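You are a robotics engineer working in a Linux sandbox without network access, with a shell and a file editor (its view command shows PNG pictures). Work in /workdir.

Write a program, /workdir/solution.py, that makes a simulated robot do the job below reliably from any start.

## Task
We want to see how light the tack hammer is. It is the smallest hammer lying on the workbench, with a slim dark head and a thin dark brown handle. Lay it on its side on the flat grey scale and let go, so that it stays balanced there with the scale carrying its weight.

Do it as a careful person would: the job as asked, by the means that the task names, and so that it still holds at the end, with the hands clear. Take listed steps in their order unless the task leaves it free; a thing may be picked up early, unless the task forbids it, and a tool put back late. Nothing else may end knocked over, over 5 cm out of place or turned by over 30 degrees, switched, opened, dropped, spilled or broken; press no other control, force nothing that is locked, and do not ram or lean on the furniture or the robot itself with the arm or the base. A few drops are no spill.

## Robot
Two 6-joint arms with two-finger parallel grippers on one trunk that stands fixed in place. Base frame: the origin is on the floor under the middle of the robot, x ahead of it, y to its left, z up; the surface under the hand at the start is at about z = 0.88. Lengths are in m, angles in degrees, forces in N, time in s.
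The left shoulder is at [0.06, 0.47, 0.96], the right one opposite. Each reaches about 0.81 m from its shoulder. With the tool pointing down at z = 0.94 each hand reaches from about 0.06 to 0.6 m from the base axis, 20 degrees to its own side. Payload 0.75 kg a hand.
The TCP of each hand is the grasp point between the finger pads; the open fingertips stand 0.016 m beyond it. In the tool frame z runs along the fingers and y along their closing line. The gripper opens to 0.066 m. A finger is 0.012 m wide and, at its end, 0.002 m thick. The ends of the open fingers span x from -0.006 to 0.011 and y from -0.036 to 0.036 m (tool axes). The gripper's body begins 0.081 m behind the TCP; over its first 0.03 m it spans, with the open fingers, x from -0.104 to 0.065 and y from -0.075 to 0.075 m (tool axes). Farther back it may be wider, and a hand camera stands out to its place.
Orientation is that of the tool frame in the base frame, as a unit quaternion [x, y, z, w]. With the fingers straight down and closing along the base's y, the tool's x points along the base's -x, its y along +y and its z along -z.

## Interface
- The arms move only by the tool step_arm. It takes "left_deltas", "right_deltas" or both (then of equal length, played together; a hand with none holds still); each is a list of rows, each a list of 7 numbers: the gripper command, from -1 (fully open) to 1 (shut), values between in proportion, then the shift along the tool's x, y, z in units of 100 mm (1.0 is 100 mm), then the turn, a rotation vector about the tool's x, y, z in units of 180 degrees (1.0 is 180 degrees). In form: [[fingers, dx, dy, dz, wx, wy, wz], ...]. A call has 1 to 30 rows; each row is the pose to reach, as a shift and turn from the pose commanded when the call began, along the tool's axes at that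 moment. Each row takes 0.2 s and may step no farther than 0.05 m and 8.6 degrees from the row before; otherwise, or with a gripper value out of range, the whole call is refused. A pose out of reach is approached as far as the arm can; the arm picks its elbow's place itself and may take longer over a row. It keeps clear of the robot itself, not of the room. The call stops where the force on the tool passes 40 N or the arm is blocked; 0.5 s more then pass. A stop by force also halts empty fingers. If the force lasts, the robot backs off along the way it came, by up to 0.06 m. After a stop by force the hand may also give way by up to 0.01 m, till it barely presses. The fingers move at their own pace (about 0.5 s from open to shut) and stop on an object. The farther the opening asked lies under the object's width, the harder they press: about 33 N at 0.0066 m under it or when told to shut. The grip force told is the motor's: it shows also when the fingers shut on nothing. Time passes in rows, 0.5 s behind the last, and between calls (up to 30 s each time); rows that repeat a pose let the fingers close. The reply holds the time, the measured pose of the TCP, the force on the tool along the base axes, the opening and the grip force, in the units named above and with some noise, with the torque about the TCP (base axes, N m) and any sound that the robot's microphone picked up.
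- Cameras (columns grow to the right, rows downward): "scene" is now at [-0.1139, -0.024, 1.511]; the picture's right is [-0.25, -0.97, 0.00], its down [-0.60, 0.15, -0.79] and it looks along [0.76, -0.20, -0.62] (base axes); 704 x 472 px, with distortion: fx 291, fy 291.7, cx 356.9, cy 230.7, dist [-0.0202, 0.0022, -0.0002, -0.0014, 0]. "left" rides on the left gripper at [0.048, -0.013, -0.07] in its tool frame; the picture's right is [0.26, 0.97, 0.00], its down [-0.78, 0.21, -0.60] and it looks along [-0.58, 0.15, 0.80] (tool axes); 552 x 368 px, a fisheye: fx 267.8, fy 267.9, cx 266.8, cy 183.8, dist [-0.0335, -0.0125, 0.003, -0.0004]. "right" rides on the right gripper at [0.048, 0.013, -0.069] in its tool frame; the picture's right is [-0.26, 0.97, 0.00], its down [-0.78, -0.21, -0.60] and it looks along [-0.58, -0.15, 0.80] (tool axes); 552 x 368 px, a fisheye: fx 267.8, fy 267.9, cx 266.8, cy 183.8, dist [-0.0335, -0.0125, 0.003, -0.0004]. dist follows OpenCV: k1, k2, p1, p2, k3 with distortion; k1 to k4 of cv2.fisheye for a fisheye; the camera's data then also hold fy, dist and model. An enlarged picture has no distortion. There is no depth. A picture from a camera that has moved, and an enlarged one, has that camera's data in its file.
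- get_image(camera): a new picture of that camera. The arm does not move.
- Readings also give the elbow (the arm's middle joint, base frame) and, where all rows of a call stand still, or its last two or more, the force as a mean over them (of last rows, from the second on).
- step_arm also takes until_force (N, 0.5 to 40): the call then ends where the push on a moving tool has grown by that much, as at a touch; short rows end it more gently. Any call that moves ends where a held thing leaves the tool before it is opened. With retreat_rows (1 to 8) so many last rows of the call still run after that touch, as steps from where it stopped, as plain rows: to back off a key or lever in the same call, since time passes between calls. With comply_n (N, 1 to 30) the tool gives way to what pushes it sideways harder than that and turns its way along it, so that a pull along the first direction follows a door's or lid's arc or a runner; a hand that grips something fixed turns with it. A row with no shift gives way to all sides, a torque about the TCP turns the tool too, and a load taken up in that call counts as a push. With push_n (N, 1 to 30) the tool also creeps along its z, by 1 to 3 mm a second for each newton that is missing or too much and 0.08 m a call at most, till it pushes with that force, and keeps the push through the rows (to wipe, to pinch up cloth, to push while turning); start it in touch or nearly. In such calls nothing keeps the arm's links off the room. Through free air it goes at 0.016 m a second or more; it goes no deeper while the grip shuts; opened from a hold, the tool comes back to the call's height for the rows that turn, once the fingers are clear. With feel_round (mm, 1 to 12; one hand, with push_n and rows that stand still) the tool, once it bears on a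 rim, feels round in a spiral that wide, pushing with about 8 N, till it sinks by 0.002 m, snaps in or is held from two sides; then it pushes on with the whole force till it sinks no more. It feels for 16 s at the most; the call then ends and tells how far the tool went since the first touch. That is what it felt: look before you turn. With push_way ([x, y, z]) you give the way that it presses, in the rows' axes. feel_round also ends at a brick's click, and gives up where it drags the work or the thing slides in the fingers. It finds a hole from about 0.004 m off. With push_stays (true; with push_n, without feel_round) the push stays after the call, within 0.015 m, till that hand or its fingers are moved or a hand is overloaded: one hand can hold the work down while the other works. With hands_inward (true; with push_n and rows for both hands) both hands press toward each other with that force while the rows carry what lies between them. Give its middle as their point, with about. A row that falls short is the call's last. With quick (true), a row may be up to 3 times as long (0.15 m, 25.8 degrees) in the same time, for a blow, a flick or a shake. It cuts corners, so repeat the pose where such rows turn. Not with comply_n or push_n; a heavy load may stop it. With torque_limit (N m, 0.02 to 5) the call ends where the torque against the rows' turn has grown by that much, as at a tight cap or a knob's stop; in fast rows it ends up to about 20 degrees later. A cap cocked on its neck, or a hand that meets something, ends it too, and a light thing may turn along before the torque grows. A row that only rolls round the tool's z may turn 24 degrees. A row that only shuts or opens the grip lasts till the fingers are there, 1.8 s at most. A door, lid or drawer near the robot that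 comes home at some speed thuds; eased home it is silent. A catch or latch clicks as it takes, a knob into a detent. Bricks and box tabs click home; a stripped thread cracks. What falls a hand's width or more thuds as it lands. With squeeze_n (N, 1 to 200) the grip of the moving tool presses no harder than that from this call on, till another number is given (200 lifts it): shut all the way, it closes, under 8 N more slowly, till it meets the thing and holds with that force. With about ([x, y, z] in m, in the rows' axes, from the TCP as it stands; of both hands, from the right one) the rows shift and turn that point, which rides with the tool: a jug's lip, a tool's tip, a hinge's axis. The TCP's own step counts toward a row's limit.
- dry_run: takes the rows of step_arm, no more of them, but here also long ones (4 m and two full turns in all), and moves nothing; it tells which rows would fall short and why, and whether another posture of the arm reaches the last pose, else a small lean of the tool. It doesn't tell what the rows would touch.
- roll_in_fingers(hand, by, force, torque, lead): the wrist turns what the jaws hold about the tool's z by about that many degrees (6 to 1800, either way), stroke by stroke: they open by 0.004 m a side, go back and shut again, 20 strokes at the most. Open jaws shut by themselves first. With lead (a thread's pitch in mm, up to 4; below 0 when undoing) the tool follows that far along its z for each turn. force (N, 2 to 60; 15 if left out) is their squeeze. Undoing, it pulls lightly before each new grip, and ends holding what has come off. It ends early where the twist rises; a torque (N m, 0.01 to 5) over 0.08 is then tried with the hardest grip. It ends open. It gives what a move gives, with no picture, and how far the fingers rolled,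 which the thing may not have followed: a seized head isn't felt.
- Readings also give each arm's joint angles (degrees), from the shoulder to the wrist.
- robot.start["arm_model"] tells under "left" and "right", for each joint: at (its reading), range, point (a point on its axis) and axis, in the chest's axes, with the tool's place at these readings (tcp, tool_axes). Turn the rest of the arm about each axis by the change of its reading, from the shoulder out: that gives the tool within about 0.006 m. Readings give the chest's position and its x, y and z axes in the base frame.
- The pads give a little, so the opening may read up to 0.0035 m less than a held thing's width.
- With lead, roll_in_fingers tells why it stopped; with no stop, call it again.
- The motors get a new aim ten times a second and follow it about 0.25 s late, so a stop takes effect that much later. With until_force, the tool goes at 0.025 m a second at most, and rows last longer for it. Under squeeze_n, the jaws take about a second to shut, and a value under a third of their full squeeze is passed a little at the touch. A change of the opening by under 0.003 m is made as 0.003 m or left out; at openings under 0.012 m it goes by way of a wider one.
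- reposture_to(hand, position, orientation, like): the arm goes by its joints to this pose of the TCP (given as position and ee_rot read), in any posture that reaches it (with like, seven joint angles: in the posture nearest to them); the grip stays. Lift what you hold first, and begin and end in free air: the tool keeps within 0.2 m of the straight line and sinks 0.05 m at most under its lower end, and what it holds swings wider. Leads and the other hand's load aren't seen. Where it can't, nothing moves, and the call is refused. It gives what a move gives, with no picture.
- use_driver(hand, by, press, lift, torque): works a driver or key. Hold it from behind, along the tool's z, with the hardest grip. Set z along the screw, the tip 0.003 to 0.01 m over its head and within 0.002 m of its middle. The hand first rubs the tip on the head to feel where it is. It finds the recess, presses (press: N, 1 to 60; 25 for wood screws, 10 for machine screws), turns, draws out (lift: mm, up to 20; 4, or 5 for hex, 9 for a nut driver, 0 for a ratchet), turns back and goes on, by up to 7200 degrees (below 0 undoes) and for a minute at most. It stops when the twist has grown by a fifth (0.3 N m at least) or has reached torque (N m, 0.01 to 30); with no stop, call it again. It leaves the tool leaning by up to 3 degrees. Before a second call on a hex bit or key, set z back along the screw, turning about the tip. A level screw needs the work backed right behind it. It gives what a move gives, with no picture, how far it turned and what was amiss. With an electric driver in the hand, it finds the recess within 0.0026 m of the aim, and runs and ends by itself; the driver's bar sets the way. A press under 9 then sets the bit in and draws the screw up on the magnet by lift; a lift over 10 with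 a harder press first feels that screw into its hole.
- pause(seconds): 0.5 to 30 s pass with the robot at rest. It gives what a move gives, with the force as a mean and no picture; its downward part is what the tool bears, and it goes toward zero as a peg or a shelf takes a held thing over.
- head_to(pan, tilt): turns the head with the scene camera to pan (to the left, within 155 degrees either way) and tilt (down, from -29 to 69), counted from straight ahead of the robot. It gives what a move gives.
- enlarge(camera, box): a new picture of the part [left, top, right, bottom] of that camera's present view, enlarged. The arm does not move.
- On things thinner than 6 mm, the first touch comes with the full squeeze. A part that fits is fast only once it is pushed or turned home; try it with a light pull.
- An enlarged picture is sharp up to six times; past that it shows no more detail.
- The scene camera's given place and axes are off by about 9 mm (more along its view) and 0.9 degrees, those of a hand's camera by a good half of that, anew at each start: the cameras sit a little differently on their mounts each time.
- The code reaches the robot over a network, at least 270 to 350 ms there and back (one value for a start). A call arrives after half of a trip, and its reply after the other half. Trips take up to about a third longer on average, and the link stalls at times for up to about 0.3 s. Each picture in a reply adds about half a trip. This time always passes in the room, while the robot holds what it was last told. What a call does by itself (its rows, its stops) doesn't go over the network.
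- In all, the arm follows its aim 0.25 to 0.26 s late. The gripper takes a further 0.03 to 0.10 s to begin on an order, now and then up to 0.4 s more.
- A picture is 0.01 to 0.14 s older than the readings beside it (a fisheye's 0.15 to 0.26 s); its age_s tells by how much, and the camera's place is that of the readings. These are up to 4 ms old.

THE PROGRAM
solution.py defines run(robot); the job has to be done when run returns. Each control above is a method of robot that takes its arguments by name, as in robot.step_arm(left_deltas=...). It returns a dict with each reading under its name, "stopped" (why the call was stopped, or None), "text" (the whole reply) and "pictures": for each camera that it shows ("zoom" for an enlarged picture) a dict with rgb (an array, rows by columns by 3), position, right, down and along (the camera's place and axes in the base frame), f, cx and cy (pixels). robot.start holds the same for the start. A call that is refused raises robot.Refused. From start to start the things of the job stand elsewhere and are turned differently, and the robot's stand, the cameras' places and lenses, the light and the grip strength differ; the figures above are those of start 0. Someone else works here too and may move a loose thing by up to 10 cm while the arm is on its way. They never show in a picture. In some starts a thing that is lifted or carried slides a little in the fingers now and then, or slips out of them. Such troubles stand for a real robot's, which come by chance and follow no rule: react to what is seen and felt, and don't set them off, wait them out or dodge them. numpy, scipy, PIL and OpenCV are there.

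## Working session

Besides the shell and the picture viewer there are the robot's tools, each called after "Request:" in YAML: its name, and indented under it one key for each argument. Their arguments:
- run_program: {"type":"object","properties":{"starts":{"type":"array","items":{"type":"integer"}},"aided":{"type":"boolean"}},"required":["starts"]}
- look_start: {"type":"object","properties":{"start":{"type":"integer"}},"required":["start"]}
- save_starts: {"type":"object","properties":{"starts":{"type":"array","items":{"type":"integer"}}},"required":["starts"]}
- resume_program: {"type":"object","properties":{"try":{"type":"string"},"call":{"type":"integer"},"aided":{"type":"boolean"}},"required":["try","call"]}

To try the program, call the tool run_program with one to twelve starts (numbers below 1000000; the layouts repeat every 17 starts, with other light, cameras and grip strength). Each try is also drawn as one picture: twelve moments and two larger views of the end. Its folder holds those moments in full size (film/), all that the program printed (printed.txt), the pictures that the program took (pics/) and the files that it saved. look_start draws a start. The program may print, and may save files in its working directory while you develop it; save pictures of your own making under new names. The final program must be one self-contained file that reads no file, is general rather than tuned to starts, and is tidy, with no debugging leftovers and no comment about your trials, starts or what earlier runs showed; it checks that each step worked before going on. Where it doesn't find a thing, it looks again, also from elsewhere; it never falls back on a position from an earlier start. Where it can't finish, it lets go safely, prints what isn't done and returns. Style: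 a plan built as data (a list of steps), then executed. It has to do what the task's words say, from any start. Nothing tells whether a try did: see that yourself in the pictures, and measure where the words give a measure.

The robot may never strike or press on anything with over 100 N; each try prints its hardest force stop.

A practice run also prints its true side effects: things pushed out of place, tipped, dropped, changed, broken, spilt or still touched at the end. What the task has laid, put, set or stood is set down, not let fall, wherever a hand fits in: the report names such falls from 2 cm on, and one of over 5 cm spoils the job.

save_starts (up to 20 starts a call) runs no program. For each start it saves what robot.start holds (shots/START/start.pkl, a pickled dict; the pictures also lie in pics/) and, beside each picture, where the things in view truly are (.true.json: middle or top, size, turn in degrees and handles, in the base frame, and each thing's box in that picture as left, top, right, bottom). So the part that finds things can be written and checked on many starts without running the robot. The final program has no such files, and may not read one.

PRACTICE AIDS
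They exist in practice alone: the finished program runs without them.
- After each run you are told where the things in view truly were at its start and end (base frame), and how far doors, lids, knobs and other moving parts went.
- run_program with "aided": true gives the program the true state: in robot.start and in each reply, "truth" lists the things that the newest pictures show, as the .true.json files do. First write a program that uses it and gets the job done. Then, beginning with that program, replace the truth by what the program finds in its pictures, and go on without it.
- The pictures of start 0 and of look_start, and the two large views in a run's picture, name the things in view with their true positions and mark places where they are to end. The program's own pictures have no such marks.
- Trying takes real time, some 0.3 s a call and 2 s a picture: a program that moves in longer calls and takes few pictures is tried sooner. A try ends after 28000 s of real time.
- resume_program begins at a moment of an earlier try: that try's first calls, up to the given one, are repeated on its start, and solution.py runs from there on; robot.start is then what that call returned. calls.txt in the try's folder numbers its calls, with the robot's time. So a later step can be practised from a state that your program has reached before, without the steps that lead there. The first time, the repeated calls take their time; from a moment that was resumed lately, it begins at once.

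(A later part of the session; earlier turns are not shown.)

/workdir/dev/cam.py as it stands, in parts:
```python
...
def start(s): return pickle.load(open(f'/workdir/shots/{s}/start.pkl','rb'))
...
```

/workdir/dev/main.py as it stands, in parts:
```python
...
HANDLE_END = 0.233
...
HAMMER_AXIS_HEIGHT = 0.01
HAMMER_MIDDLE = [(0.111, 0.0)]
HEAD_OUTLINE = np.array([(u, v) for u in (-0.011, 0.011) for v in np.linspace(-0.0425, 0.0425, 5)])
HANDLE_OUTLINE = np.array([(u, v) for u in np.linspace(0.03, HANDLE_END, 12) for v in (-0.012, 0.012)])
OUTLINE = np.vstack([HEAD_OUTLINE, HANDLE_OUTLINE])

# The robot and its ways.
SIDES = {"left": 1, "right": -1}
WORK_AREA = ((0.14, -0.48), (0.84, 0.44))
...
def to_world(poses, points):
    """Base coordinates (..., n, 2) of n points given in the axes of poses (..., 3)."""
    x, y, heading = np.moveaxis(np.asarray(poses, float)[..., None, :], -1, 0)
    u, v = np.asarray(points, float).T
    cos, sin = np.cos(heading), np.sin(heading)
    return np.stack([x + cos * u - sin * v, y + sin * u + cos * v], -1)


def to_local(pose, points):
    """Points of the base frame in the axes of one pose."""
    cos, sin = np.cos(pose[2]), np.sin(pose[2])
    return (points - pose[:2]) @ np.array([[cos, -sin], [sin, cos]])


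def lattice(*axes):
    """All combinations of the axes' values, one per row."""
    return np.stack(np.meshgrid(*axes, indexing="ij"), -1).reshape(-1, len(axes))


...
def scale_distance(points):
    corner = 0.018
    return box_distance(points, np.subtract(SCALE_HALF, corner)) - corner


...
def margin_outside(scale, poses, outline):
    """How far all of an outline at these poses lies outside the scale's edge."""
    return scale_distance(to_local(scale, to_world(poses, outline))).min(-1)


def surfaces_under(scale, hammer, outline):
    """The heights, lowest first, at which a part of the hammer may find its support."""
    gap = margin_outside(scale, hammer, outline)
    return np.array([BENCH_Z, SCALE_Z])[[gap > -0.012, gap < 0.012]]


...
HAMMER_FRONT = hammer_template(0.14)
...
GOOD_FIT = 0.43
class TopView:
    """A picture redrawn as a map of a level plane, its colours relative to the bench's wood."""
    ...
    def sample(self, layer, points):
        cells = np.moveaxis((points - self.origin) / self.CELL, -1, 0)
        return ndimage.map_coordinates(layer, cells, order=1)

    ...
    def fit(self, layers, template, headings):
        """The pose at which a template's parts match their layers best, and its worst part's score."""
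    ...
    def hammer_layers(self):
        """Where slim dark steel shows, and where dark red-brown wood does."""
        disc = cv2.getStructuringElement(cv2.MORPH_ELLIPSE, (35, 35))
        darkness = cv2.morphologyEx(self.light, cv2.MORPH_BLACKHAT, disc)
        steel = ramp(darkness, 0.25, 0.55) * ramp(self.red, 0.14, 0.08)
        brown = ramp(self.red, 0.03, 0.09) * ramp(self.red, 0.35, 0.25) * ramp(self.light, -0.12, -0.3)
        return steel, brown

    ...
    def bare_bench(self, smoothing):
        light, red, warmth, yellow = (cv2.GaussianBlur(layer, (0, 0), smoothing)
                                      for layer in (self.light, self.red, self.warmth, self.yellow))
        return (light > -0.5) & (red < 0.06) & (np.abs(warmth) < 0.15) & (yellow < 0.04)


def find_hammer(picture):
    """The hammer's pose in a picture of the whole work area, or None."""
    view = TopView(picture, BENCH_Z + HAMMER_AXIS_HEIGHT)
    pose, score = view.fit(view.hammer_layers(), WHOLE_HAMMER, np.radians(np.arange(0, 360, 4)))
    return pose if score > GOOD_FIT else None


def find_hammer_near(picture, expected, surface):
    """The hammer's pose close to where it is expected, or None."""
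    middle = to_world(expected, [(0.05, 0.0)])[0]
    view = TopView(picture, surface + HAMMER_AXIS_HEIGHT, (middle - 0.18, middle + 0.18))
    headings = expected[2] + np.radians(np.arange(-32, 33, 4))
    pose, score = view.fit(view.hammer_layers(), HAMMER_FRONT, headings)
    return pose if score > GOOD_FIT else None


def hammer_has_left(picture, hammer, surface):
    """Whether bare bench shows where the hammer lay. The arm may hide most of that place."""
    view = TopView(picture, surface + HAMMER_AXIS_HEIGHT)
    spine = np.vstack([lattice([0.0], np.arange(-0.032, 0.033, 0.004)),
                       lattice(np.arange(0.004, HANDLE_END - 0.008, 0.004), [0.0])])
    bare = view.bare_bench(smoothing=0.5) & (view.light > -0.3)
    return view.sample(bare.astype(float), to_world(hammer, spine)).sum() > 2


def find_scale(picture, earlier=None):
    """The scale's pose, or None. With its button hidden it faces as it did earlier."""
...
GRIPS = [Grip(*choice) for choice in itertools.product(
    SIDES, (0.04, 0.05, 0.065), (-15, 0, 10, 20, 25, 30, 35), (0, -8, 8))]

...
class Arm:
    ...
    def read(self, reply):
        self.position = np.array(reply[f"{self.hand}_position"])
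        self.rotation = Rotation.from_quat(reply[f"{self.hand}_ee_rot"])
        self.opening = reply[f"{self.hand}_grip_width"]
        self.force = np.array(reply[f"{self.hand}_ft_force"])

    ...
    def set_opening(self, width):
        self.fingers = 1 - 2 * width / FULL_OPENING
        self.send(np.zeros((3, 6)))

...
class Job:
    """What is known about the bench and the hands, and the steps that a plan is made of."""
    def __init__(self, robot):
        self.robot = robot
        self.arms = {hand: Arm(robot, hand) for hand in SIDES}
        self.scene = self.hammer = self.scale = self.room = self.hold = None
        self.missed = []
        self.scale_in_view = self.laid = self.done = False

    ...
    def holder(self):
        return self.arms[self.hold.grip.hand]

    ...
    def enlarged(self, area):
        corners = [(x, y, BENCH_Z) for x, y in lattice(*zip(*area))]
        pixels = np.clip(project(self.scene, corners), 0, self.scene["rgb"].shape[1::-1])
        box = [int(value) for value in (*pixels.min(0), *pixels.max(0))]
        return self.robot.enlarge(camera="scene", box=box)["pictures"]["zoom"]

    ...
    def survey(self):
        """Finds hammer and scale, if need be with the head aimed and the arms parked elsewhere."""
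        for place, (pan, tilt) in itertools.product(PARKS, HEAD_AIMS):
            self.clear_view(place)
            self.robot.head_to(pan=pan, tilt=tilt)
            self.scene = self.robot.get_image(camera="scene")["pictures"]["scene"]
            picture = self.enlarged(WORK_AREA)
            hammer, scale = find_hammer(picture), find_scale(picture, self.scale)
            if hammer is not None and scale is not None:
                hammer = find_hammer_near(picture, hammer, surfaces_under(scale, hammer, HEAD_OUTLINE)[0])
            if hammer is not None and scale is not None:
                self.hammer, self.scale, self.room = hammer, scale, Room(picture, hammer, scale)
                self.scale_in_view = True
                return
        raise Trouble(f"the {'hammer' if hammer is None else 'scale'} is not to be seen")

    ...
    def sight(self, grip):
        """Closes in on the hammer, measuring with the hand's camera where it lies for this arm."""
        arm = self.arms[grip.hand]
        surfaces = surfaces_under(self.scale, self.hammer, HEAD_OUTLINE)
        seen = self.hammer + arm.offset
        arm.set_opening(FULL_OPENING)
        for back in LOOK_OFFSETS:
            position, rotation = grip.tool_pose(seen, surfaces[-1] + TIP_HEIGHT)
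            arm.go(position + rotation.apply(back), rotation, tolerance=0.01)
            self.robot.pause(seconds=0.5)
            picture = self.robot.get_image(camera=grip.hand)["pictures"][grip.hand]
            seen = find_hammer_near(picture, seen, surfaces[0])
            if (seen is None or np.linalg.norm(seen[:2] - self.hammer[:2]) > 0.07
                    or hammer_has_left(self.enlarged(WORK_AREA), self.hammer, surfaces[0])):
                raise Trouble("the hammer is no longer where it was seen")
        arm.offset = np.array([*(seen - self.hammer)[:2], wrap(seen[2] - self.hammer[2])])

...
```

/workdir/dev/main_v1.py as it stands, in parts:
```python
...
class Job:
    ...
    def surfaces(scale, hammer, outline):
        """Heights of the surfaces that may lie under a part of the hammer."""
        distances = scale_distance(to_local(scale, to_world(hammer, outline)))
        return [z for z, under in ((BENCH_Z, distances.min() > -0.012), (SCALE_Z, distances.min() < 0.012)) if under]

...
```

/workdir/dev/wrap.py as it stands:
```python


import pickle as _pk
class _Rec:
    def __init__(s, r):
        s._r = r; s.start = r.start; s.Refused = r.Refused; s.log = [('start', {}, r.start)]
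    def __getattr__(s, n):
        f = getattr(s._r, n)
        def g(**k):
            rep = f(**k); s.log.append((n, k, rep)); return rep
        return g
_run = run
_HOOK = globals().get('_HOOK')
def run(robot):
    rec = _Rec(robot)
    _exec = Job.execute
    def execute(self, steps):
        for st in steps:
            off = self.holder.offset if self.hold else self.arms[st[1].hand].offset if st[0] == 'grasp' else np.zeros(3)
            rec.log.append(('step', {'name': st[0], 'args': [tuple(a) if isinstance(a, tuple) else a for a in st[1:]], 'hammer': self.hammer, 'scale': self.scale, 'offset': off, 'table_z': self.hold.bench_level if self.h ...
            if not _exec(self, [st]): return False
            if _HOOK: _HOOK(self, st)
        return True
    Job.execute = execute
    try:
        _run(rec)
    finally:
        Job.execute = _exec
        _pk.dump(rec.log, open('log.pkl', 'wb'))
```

View /tmp/a.png

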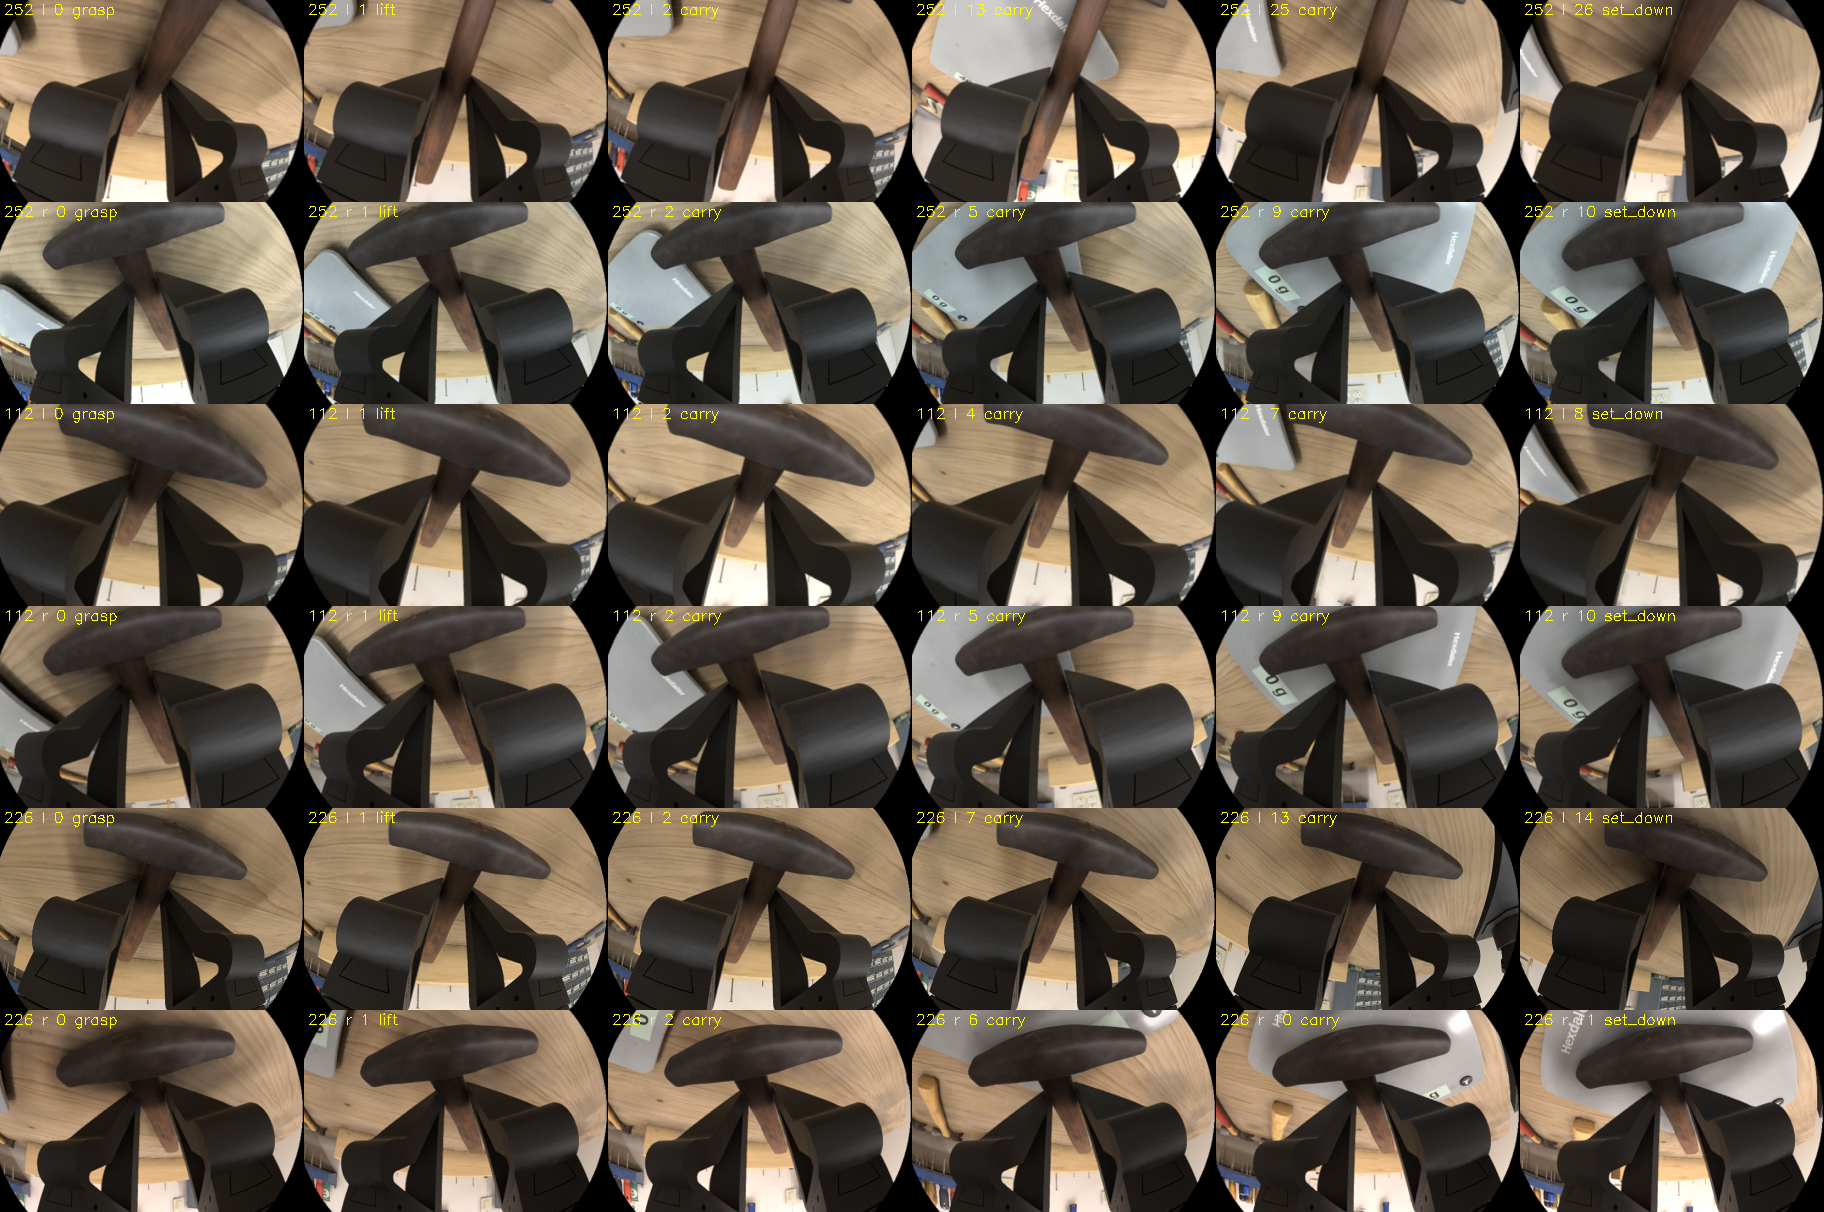

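```bash
cd /workdir && python - <<'EOF'
p='dev/main.py'; s=open(p).read()
def rep(old,new):
    global s
    assert s.count(old)==1,(s.count(old),old); s=s.replace(old,new)
rep('''HAMMER_MIDDLE = [(0.111, 0.0)]
''','''BALANCE_POINT = [(0.04, 0.0)]
HAMMER_MIDDLE = [(0.111, 0.0)]
''')
rep('''OUTLINE = np.vstack([HEAD_OUTLINE, HANDLE_OUTLINE])
''','''OUTLINE = np.vstack([HEAD_OUTLINE, HANDLE_OUTLINE])
HEAVY_END = np.vstack([HEAD_OUTLINE, BALANCE_POINT])
''')
rep('''def find_hammer_near(picture, expected, surface):
    """The hammer's pose close to where it is expected, or None."""
    middle = to_world(expected, [(0.05, 0.0)])[0]
    view = TopView(picture, surface + HAMMER_AXIS_HEIGHT, (middle - 0.18, middle + 0.18))
    headings = expected[2] + np.radians(np.arange(-32, 33, 4))
    pose, score = view.fit(view.hammer_layers(), HAMMER_FRONT, headings)
    return pose if score > GOOD_FIT else None


def hammer_has_left(picture, hammer, surface):
    """Whether bare bench shows where the hammer lay. The arm may hide most of that place."""
    view = TopView(picture, surface + HAMMER_AXIS_HEIGHT)
    spine = np.vstack([lattice([0.0], np.arange(-0.032, 0.033, 0.004)),
                       lattice(np.arange(0.004, HANDLE_END - 0.008, 0.004), [0.0])])
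    bare = view.bare_bench(smoothing=0.5) & (view.light > -0.3)
    return view.sample(bare.astype(float), to_world(hammer, spine)).sum() > 2
''','''def find_hammer_near(picture, expected, surfaces):
    """The hammer's pose close to where it is expected, on one of the surfaces, or None."""
    middle = to_world(expected, [(0.05, 0.0)])[0]
    headings = expected[2] + np.radians(np.arange(-32, 33, 4))
    views = [TopView(picture, z + HAMMER_AXIS_HEIGHT, (middle - 0.18, middle + 0.18)) for z in surfaces]
    pose, score = max((view.fit(view.hammer_layers(), HAMMER_FRONT, headings) for view in views),
                      key=lambda fit: fit[1])
    return pose if score > GOOD_FIT else None


def hammer_has_left(earlier, picture, hammer, surface):
    """Whether bare bench shows where the hammer lay earlier. The arm may hide most of that place."""
    before, now = (TopView(shot, surface + HAMMER_AXIS_HEIGHT) for shot in (earlier, picture))
    spine = np.vstack([lattice([0.0], np.arange(-0.032, 0.033, 0.004)),
                       lattice(np.arange(0.004, HANDLE_END - 0.008, 0.004), [0.0])])
    covered = ndimage.binary_erosion(~before.bare_bench(smoothing=0.5))
    cleared = covered & now.bare_bench(smoothing=0.5) & (now.light > -0.3)
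    return now.sample(cleared.astype(float), to_world(hammer, spine)).sum() > 2
''')
rep("SIDES, (0.04, 0.05, 0.065), (","SIDES, (0.04, 0.048), (")
rep("self.scene = self.hammer = self.scale = self.room = self.hold = None","self.scene = self.overview = self.hammer = self.scale = self.room = self.hold = None")
rep('''            picture = self.enlarged(WORK_AREA)
            hammer, scale = find_hammer(picture), find_scale(picture, self.scale)
            if hammer is not None and scale is not None:
                hammer = find_hammer_near(picture, hammer, surfaces_under(scale, hammer, HEAD_OUTLINE)[0])
''','''            self.overview = picture = self.enlarged(WORK_AREA)
            hammer, scale = find_hammer(picture), find_scale(picture, self.scale)
            if hammer is not None and scale is not None:
                hammer = find_hammer_near(picture, hammer, surfaces_under(scale, hammer, HEAVY_END))
''')
rep('''        surfaces = surfaces_under(self.scale, self.hammer, HEAD_OUTLINE)
        seen''','''        surfaces = surfaces_under(self.scale, self.hammer, HEAVY_END)
        seen''')
rep("seen = find_hammer_near(picture, seen, surfaces[0])","seen = find_hammer_near(picture, seen, surfaces)")
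rep("hammer_has_left(self.enlarged(WORK_AREA), self.hammer, surfaces[0])","hammer_has_left(self.overview, self.enlarged(WORK_AREA), self.hammer, surfaces[0])")
open(p,'w').write(s)
EOF
cat > dev/hook_drop.py <<'EOF'


_state = {'n': 0, 'rng': None}
_ch = Job.check_hold
def _check_hold(self):
    if _state['rng'] is None:
        _state['rng'] = np.random.default_rng(int(abs(self.robot.start['left_position'][0]) * 1e4)); _state['gap'] = _state['rng'].uniform(-0.01, 0.07)
    gap = scale_distance(to_local(self.scale, self.hammer[:2]))
    if _state['n'] == 0 and gap < _state['gap'] and margin_outside(self.scale, self.hammer, OUTLINE) < -0.005:
        _state['n'] = 1; print('FAKE drop, head', round(gap * 1000), 'mm outside'); self.holder.set_opening(0.035)
    _ch(self)
Job.check_hold = _check_hold
_fit = TopView.fit
def _f(self, layers, template, headings):
    p, s = _fit(self, layers, template, headings)
    if s < 0.55: print('   low fit', len(headings), round(s, 2))
    return p, s
TopView.fit = _f
EOF
cat dev/main.py dev/hook_drop.py dev/wrap.py > solution.py && python -c "import solution"
```

```text
(no output)
```

Request:
run_program:
  starts: [256,257,262,263,264,268,269,270]

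```text
start 256: the program ran to its end; ended at 154 s after 116 calls; force stops 0; side effects: none; picture: runs/014_start256/film.png
truly, at the start (base frame, m): tack hammer middle [0.542, 0.123, 0.89], turned -90.0 degrees; bench scale middle [0.396, -0.073, 0.889], turned 80.0 degrees; bench scale tare button middle [0.49, -0.034, 0.899], slid to -0.0 (shut 0.0, open 0.002); tack tray middle [0.56, 0.7, 0.891], turned -90.0 degrees; gripping tool drawer middle [0.479, 0.69, 0.746], slid to 0.0 (shut 0.0, open 0.36); dowel middle [0.674, 0.713, 0.889], turned 89.0 degrees; dowel middle [0.674, 0.659, 0.889], turned 99.0 degrees; dowel tray middle [0.68, 0.7, 0.891], turned -90.0 degrees; dowel middle [0.686, 0.74, 0.889], turned 84.0 degrees; dowel middle [0.686, 0.686, 0.889], turned 94.0 degrees; finishing tool drawer middle [0.479, -0.31, 0.746], slid to 0.0 (shut 0.0, open 0.36)
truly, at the end (base frame, m): tack hammer middle [0.452, -0.116, 0.907], turned -129.0 degrees; bench scale middle [0.396, -0.074, 0.889], turned 80.0 degrees; oil dish middle [0.395, -0.515, 0.894], turned -90.0 degrees; sanding block middle [0.305, -0.61, 0.895], turned -78.0 degrees; steel bench block middle [0.485, -0.63, 0.892], turned -84.0 degrees; vice jaw middle [0.235, -0.8, 0.949], slid to 0.0 (shut 0.0, open 0.08); finishing tool drawer middle [0.479, -0.31, 0.746], slid to 0.0 (shut 0.0, open 0.36); vice screw bar middle [0.16, -0.8, 0.926], turned to 0.0 degrees (shut 0.0, open 200.0); tack tray middle [0.56, 0.7, 0.891], turned -90.0 degrees
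truly, parts that move: bench scale tare button slides from 0 (shut) to 2 (open) mm: -0 at the start, -0 to -0 on the way, -0 at the end; gripping tool drawer slides from 0 (shut) to 360 (open) mm: 0 at the start, 0 to 0 on the way, 0 at the end; finishing tool drawer slides from 0 (shut) to 360 (open) mm: 0 at the start, 0 to 0 on the way, 0 at the end; vice jaw slides from 0 (shut) to 80 (open) mm: 0 at the start, 0 to 0 on the way, 0 at the end; measuring tool drawer slides from 0 (shut) to 360 (open) mm: 0 at the start, 0 to 0 on the way, 0 at the end; vice screw bar turns from 0 (shut) to 200 (open) degrees: 0 at the start, 0 to 0 on the way, 0 at the end
FAKE drop, head 44 mm outside
the handle has left the fingers
done: the tack hammer lies on the scale

start 257: the program ran to its end; ended at 190 s after 147 calls; force stops 0; side effects: none; picture: runs/014_start257/film.png
truly, at the start (base frame, m): tack hammer middle [0.542, 0.173, 0.89], turned -90.0 degrees; bench scale middle [0.347, -0.123, 0.889], turned -76.0 degrees; bench scale tare button middle [0.277, -0.197, 0.899], slid to -0.0 (shut 0.0, open 0.002); tack tray middle [0.56, 0.75, 0.891], turned -90.0 degrees; gripping tool drawer middle [0.479, 0.74, 0.746], slid to 0.0 (shut 0.0, open 0.36); dowel middle [0.674, 0.709, 0.889], turned 99.0 degrees; dowel middle [0.674, 0.763, 0.889], turned 89.0 degrees; dowel tray middle [0.68, 0.75, 0.891], turned -90.0 degrees; finishing tool drawer middle [0.479, -0.26, 0.746], slid to 0.0 (shut 0.0, open 0.36); dowel middle [0.686, 0.736, 0.889], turned 94.0 degrees; dowel middle [0.686, 0.79, 0.889], turned 84.0 degrees; oil dish middle [0.395, -0.465, 0.894], turned -90.0 degrees
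truly, at the end (base frame, m): tack hammer middle [0.421, -0.099, 0.907], turned -59.0 degrees; bench scale middle [0.347, -0.123, 0.889], turned -76.0 degrees; oil dish middle [0.395, -0.465, 0.894], turned -90.0 degrees; sanding block middle [0.305, -0.56, 0.895], turned -78.0 degrees; bench scale tare button middle [0.277, -0.197, 0.899], slid to -0.0 (shut 0.0, open 0.002); steel bench block middle [0.485, -0.58, 0.892], turned -84.0 degrees; vice jaw middle [0.235, -0.75, 0.949], slid to 0.0 (shut 0.0, open 0.08); vice screw bar middle [0.16, -0.75, 0.926], turned to 0.0 degrees (shut 0.0, open 200.0); finishing tool drawer middle [0.479, -0.26, 0.746], slid to 0.0 (shut 0.0, open 0.36); measuring tool drawer middle [0.479, 0.24, 0.746], slid to 0.0 (shut 0.0, open 0.36); pine block middle [0.56, -0.73, 0.924], turned -94.0 degrees
truly, parts that move: bench scale tare button slides from 0 (shut) to 2 (open) mm: -0 at the start, -0 to -0 on the way, -0 at the end; gripping tool drawer slides from 0 (shut) to 360 (open) mm: 0 at the start, 0 to 0 on the way, 0 at the end; finishing tool drawer slides from 0 (shut) to 360 (open) mm: 0 at the start, 0 to 0 on the way, 0 at the end; measuring tool drawer slides from 0 (shut) to 360 (open) mm: 0 at the start, 0 to 0 on the way, 0 at the end; vice jaw slides from 0 (shut) to 80 (open) mm: 0 at the start, 0 to 0 on the way, 0 at the end; vice screw bar turns from 0 (shut) to 200 (open) degrees: 0 at the start, 0 to 0 on the way, 0 at the end
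FAKE drop, head 34 mm outside
the handle has left the fingers
done: the tack hammer lies on the scale

start 262: the program ran to its end; ended at 151 s after 114 calls; force stops 0; side effects: none; picture: runs/014_start262/film.png
truly, at the start (base frame, m): tack hammer middle [0.542, 0.173, 0.89], turned -90.0 degrees; bench scale middle [0.487, -0.015, 0.889], turned -62.0 degrees; bench scale tare button middle [0.437, -0.104, 0.899], slid to -0.0 (shut 0.0, open 0.002); measuring tool drawer middle [0.479, 0.24, 0.746], slid to 0.0 (shut 0.0, open 0.36); finishing tool drawer middle [0.479, -0.26, 0.746], slid to 0.0 (shut 0.0, open 0.36)
truly, at the end (base frame, m): tack hammer middle [0.529, -0.059, 0.907], turned -148.0 degrees; bench scale middle [0.487, -0.015, 0.889], turned -62.0 degrees; oil dish middle [0.395, -0.465, 0.894], turned -90.0 degrees; sanding block middle [0.305, -0.56, 0.895], turned -78.0 degrees; steel bench block middle [0.485, -0.58, 0.892], turned -84.0 degrees; vice jaw middle [0.235, -0.75, 0.949], slid to 0.0 (shut 0.0, open 0.08); vice screw bar middle [0.16, -0.75, 0.926], turned to 0.0 degrees (shut 0.0, open 200.0); bench scale tare button middle [0.437, -0.104, 0.899], slid to -0.0 (shut 0.0, open 0.002); finishing tool drawer middle [0.479, -0.26, 0.746], slid to 0.0 (shut 0.0, open 0.36); measuring tool drawer middle [0.479, 0.24, 0.746], slid to 0.0 (shut 0.0, open 0.36); pine block middle [0.56, -0.73, 0.924], turned -94.0 degrees
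truly, parts that move: bench scale tare button slides from 0 (shut) to 2 (open) mm: -0 at the start, -0 to -0 on the way, -0 at the end; measuring tool drawer slides from 0 (shut) to 360 (open) mm: 0 at the start, 0 to 0 on the way, 0 at the end; finishing tool drawer slides from 0 (shut) to 360 (open) mm: 0 at the start, 0 to 0 on the way, 0 at the end; vice jaw slides from 0 (shut) to 80 (open) mm: 0 at the start, 0 to 0 on the way, 0 at the end; vice screw bar turns from 0 (shut) to 200 (open) degrees: 0 at the start, 0 to 0 on the way, 0 at the end
FAKE drop, head 34 mm outside
the handle has left the fingers
done: the tack hammer lies on the scale

start 263: the program ran to its end; ended at 150 s after 116 calls; force stops 0; side effects: none; picture: runs/014_start263/film.png
truly, at the start (base frame, m): tack hammer middle [0.542, 0.173, 0.89], turned -90.0 degrees; bench scale middle [0.397, 0.005, 0.889], turned -85.0 degrees; bench scale tare button middle [0.317, -0.058, 0.899], slid to -0.0 (shut 0.0, open 0.002); measuring tool drawer middle [0.479, 0.24, 0.746], slid to 0.0 (shut 0.0, open 0.36); finishing tool drawer middle [0.479, -0.26, 0.746], slid to 0.0 (shut 0.0, open 0.36)
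truly, at the end (base frame, m): tack hammer middle [0.397, -0.045, 0.907], turned 174.0 degrees; bench scale middle [0.397, 0.005, 0.889], turned -85.0 degrees; oil dish middle [0.395, -0.465, 0.894], turned -90.0 degrees; sanding block middle [0.305, -0.56, 0.895], turned -78.0 degrees; steel bench block middle [0.485, -0.58, 0.892], turned -84.0 degrees; vice jaw middle [0.235, -0.75, 0.949], slid to 0.0 (shut 0.0, open 0.08); vice screw bar middle [0.16, -0.75, 0.926], turned to 0.0 degrees (shut 0.0, open 200.0); bench scale tare button middle [0.317, -0.058, 0.899], slid to -0.0 (shut 0.0, open 0.002); finishing tool drawer middle [0.479, -0.26, 0.746], slid to 0.0 (shut 0.0, open 0.36); measuring tool drawer middle [0.479, 0.24, 0.746], slid to 0.0 (shut 0.0, open 0.36); pine block middle [0.56, -0.73, 0.924], turned -94.0 degrees
truly, parts that move: bench scale tare button slides from 0 (shut) to 2 (open) mm: -0 at the start, -0 to -0 on the way, -0 at the end; measuring tool drawer slides from 0 (shut) to 360 (open) mm: 0 at the start, 0 to 0 on the way, 0 at the end; finishing tool drawer slides from 0 (shut) to 360 (open) mm: 0 at the start, 0 to 0 on the way, 0 at the end; vice jaw slides from 0 (shut) to 80 (open) mm: 0 at the start, 0 to 0 on the way, 0 at the end; vice screw bar turns from 0 (shut) to 200 (open) degrees: 0 at the start, 0 to 0 on the way, 0 at the end
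FAKE drop, head 44 mm outside
the handle has left the fingers
   low fit 17 0.48
done: the tack hammer lies on the scale

start 264: the program ran to its end; ended at 135 s after 106 calls; force stops 0; side effects: none; picture: runs/014_start264/film.png
truly, at the start (base frame, m): tack hammer middle [0.542, 0.123, 0.89], turned -90.0 degrees; bench scale middle [0.318, -0.038, 0.889], turned -2.0 degrees; bench scale tare button middle [0.37, -0.126, 0.899], slid to -0.0 (shut 0.0, open 0.002); finishing tool drawer middle [0.479, -0.31, 0.746], slid to 0.0 (shut 0.0, open 0.36); measuring tool drawer middle [0.479, 0.19, 0.746], slid to 0.0 (shut 0.0, open 0.36); oil dish middle [0.395, -0.515, 0.894], turned -90.0 degrees; started dowel middle [0.77, -0.005, 0.977], turned -90.0 degrees
truly, at the end (base frame, m): tack hammer middle [0.383, -0.037, 0.907], turned -91.0 degrees; bench scale middle [0.318, -0.038, 0.889], turned -2.0 degrees; oil dish middle [0.395, -0.515, 0.894], turned -90.0 degrees; sanding block middle [0.305, -0.61, 0.895], turned -78.0 degrees; steel bench block middle [0.485, -0.63, 0.892], turned -84.0 degrees; bench scale tare button middle [0.37, -0.126, 0.899], slid to -0.0 (shut 0.0, open 0.002); finishing tool drawer middle [0.479, -0.31, 0.746], slid to 0.0 (shut 0.0, open 0.36); vice jaw middle [0.235, -0.8, 0.949], slid to 0.0 (shut 0.0, open 0.08); vice screw bar middle [0.16, -0.8, 0.926], turned to 0.0 degrees (shut 0.0, open 200.0); tack tray middle [0.56, 0.7, 0.891], turned -90.0 degrees
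truly, parts that move: bench scale tare button slides from 0 (shut) to 2 (open) mm: -0 at the start, -0 to -0 on the way, -0 at the end; finishing tool drawer slides from 0 (shut) to 360 (open) mm: 0 at the start, 0 to 0 on the way, 0 at the end; measuring tool drawer slides from 0 (shut) to 360 (open) mm: 0 at the start, 0 to 0 on the way, 0 at the end; vice jaw slides from 0 (shut) to 80 (open) mm: 0 at the start, 0 to 0 on the way, 0 at the end; vice screw bar turns from 0 (shut) to 200 (open) degrees: 0 at the start, 0 to 0 on the way, 0 at the end
FAKE drop, head -20 mm outside
the handle has left the fingers
done: the tack hammer lies on the scale

start 268: the program ran to its end; ended at 158 s after 116 calls; force stops 0; side effects: none; picture: runs/014_start268/film.png
truly, at the start (base frame, m): tack hammer middle [0.542, 0.123, 0.89], turned -90.0 degrees; bench scale middle [0.441, -0.03, 0.889], turned -86.0 degrees; bench scale tare button middle [0.359, -0.091, 0.899], slid to -0.0 (shut 0.0, open 0.002); tack tray middle [0.56, 0.7, 0.891], turned -90.0 degrees; gripping tool drawer middle [0.479, 0.69, 0.746], slid to 0.0 (shut 0.0, open 0.36); dowel middle [0.674, 0.713, 0.889], turned 89.0 degrees; dowel middle [0.674, 0.659, 0.889], turned 99.0 degrees; dowel tray middle [0.68, 0.7, 0.891], turned -90.0 degrees; dowel middle [0.686, 0.74, 0.889], turned 84.0 degrees; dowel middle [0.686, 0.686, 0.889], turned 94.0 degrees; finishing tool drawer middle [0.479, -0.31, 0.746], slid to 0.0 (shut 0.0, open 0.36); measuring tool drawer middle [0.479, 0.19, 0.746], slid to 0.0 (shut 0.0, open 0.36)
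truly, at the end (base frame, m): tack hammer middle [0.447, -0.092, 0.907], turned -175.0 degrees; bench scale middle [0.44, -0.03, 0.889], turned -86.0 degrees; oil dish middle [0.395, -0.515, 0.894], turned -90.0 degrees; sanding block middle [0.305, -0.61, 0.895], turned -78.0 degrees; steel bench block middle [0.485, -0.63, 0.892], turned -84.0 degrees; bench scale tare button middle [0.358, -0.091, 0.899], slid to -0.0 (shut 0.0, open 0.002); vice jaw middle [0.235, -0.8, 0.949], slid to 0.0 (shut 0.0, open 0.08); finishing tool drawer middle [0.479, -0.31, 0.746], slid to 0.0 (shut 0.0, open 0.36); vice screw bar middle [0.16, -0.8, 0.926], turned to 0.0 degrees (shut 0.0, open 200.0); tack tray middle [0.56, 0.7, 0.891], turned -90.0 degrees
truly, parts that move: bench scale tare button slides from 0 (shut) to 2 (open) mm: -0 at the start, -0 to -0 on the way, -0 at the end; gripping tool drawer slides from 0 (shut) to 360 (open) mm: 0 at the start, 0 to 0 on the way, 0 at the end; finishing tool drawer slides from 0 (shut) to 360 (open) mm: 0 at the start, 0 to 0 on the way, 0 at the end; measuring tool drawer slides from 0 (shut) to 360 (open) mm: 0 at the start, 0 to 0 on the way, 0 at the end; vice jaw slides from 0 (shut) to 80 (open) mm: 0 at the start, 0 to 0 on the way, 0 at the end; vice screw bar turns from 0 (shut) to 200 (open) degrees: 0 at the start, 0 to 0 on the way, 0 at the end
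FAKE drop, head -10 mm outside
the handle has left the fingers
done: the tack hammer lies on the scale

start 269: the program ran to its end; ended at 139 s after 108 calls; force stops 0; side effects: none; picture: runs/014_start269/film.png
truly, at the start (base frame, m): tack hammer middle [0.542, 0.173, 0.89], turned -90.0 degrees; bench scale middle [0.416, -0.029, 0.889], turned 1.0 degrees; bench scale tare button middle [0.473, -0.114, 0.899], slid to -0.0 (shut 0.0, open 0.002); finishing tool drawer middle [0.479, -0.26, 0.746], slid to 0.0 (shut 0.0, open 0.36); measuring tool drawer middle [0.479, 0.24, 0.746], slid to 0.0 (shut 0.0, open 0.36); oil dish middle [0.395, -0.465, 0.894], turned -90.0 degrees
truly, at the end (base frame, m): tack hammer middle [0.493, -0.048, 0.907], turned -113.0 degrees; bench scale middle [0.416, -0.028, 0.889], turned 2.0 degrees; oil dish middle [0.395, -0.465, 0.894], turned -90.0 degrees; sanding block middle [0.305, -0.56, 0.895], turned -78.0 degrees; steel bench block middle [0.485, -0.58, 0.892], turned -84.0 degrees; vice jaw middle [0.235, -0.75, 0.949], slid to 0.0 (shut 0.0, open 0.08); vice screw bar middle [0.16, -0.75, 0.926], turned to 0.0 degrees (shut 0.0, open 200.0); bench scale tare button middle [0.473, -0.113, 0.899], slid to -0.0 (shut 0.0, open 0.002); finishing tool drawer middle [0.479, -0.26, 0.746], slid to 0.0 (shut 0.0, open 0.36); measuring tool drawer middle [0.479, 0.24, 0.746], slid to 0.0 (shut 0.0, open 0.36); pine block middle [0.56, -0.73, 0.924], turned -94.0 degrees
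truly, parts that move: bench scale tare button slides from 0 (shut) to 2 (open) mm: -0 at the start, -0 to -0 on the way, -0 at the end; finishing tool drawer slides from 0 (shut) to 360 (open) mm: 0 at the start, 0 to 0 on the way, 0 at the end; measuring tool drawer slides from 0 (shut) to 360 (open) mm: 0 at the start, 0 to 0 on the way, 0 at the end; vice jaw slides from 0 (shut) to 80 (open) mm: 0 at the start, 0 to 0 on the way, 0 at the end; vice screw bar turns from 0 (shut) to 200 (open) degrees: 0 at the start, 0 to 0 on the way, 0 at the end
FAKE drop, head 3 mm outside
the handle has left the fingers
done: the tack hammer lies on the scale

start 270: the program ran to its end; ended at 137 s after 106 calls; force stops 0; side effects: none; picture: runs/014_start270/film.png
truly, at the start (base frame, m): tack hammer middle [0.592, 0.123, 0.89], turned -90.0 degrees; bench scale middle [0.38, -0.077, 0.889], turned -142.0 degrees; bench scale tare button middle [0.284, -0.043, 0.899], slid to -0.0 (shut 0.0, open 0.002); measuring tool drawer middle [0.529, 0.19, 0.746], slid to 0.0 (shut 0.0, open 0.36)
truly, at the end (base frame, m): tack hammer middle [0.46, -0.117, 0.907], turned -126.0 degrees; bench scale middle [0.38, -0.077, 0.889], turned -142.0 degrees; oil dish middle [0.445, -0.515, 0.894], turned -90.0 degrees; sanding block middle [0.355, -0.61, 0.895], turned -78.0 degrees; steel bench block middle [0.535, -0.63, 0.892], turned -84.0 degrees; vice jaw middle [0.285, -0.8, 0.949], slid to 0.0 (shut 0.0, open 0.08); vice screw bar middle [0.21, -0.8, 0.926], turned to 0.0 degrees (shut 0.0, open 200.0); bench scale tare button middle [0.284, -0.043, 0.899], slid to -0.0 (shut 0.0, open 0.002); finishing tool drawer middle [0.529, -0.31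, 0.746], slid to 0.0 (shut 0.0, open 0.36)
truly, parts that move: bench scale tare button slides from 0 (shut) to 2 (open) mm: -0 at the start, -0 to -0 on the way, -0 at the end; measuring tool drawer slides from 0 (shut) to 360 (open) mm: 0 at the start, 0 to 0 on the way, 0 at the end; vice jaw slides from 0 (shut) to 80 (open) mm: 0 at the start, 0 to 0 on the way, 0 at the end; vice screw bar turns from 0 (shut) to 200 (open) degrees: 0 at the start, 0 to 0 on the way, 0 at the end; finishing tool drawer slides from 0 (shut) to 360 (open) mm: 0 at the start, 0 to 0 on the way, 0 at the end
FAKE drop, head 26 mm outside
the handle has left the fingers
done: the tack hammer lies on the scale
```

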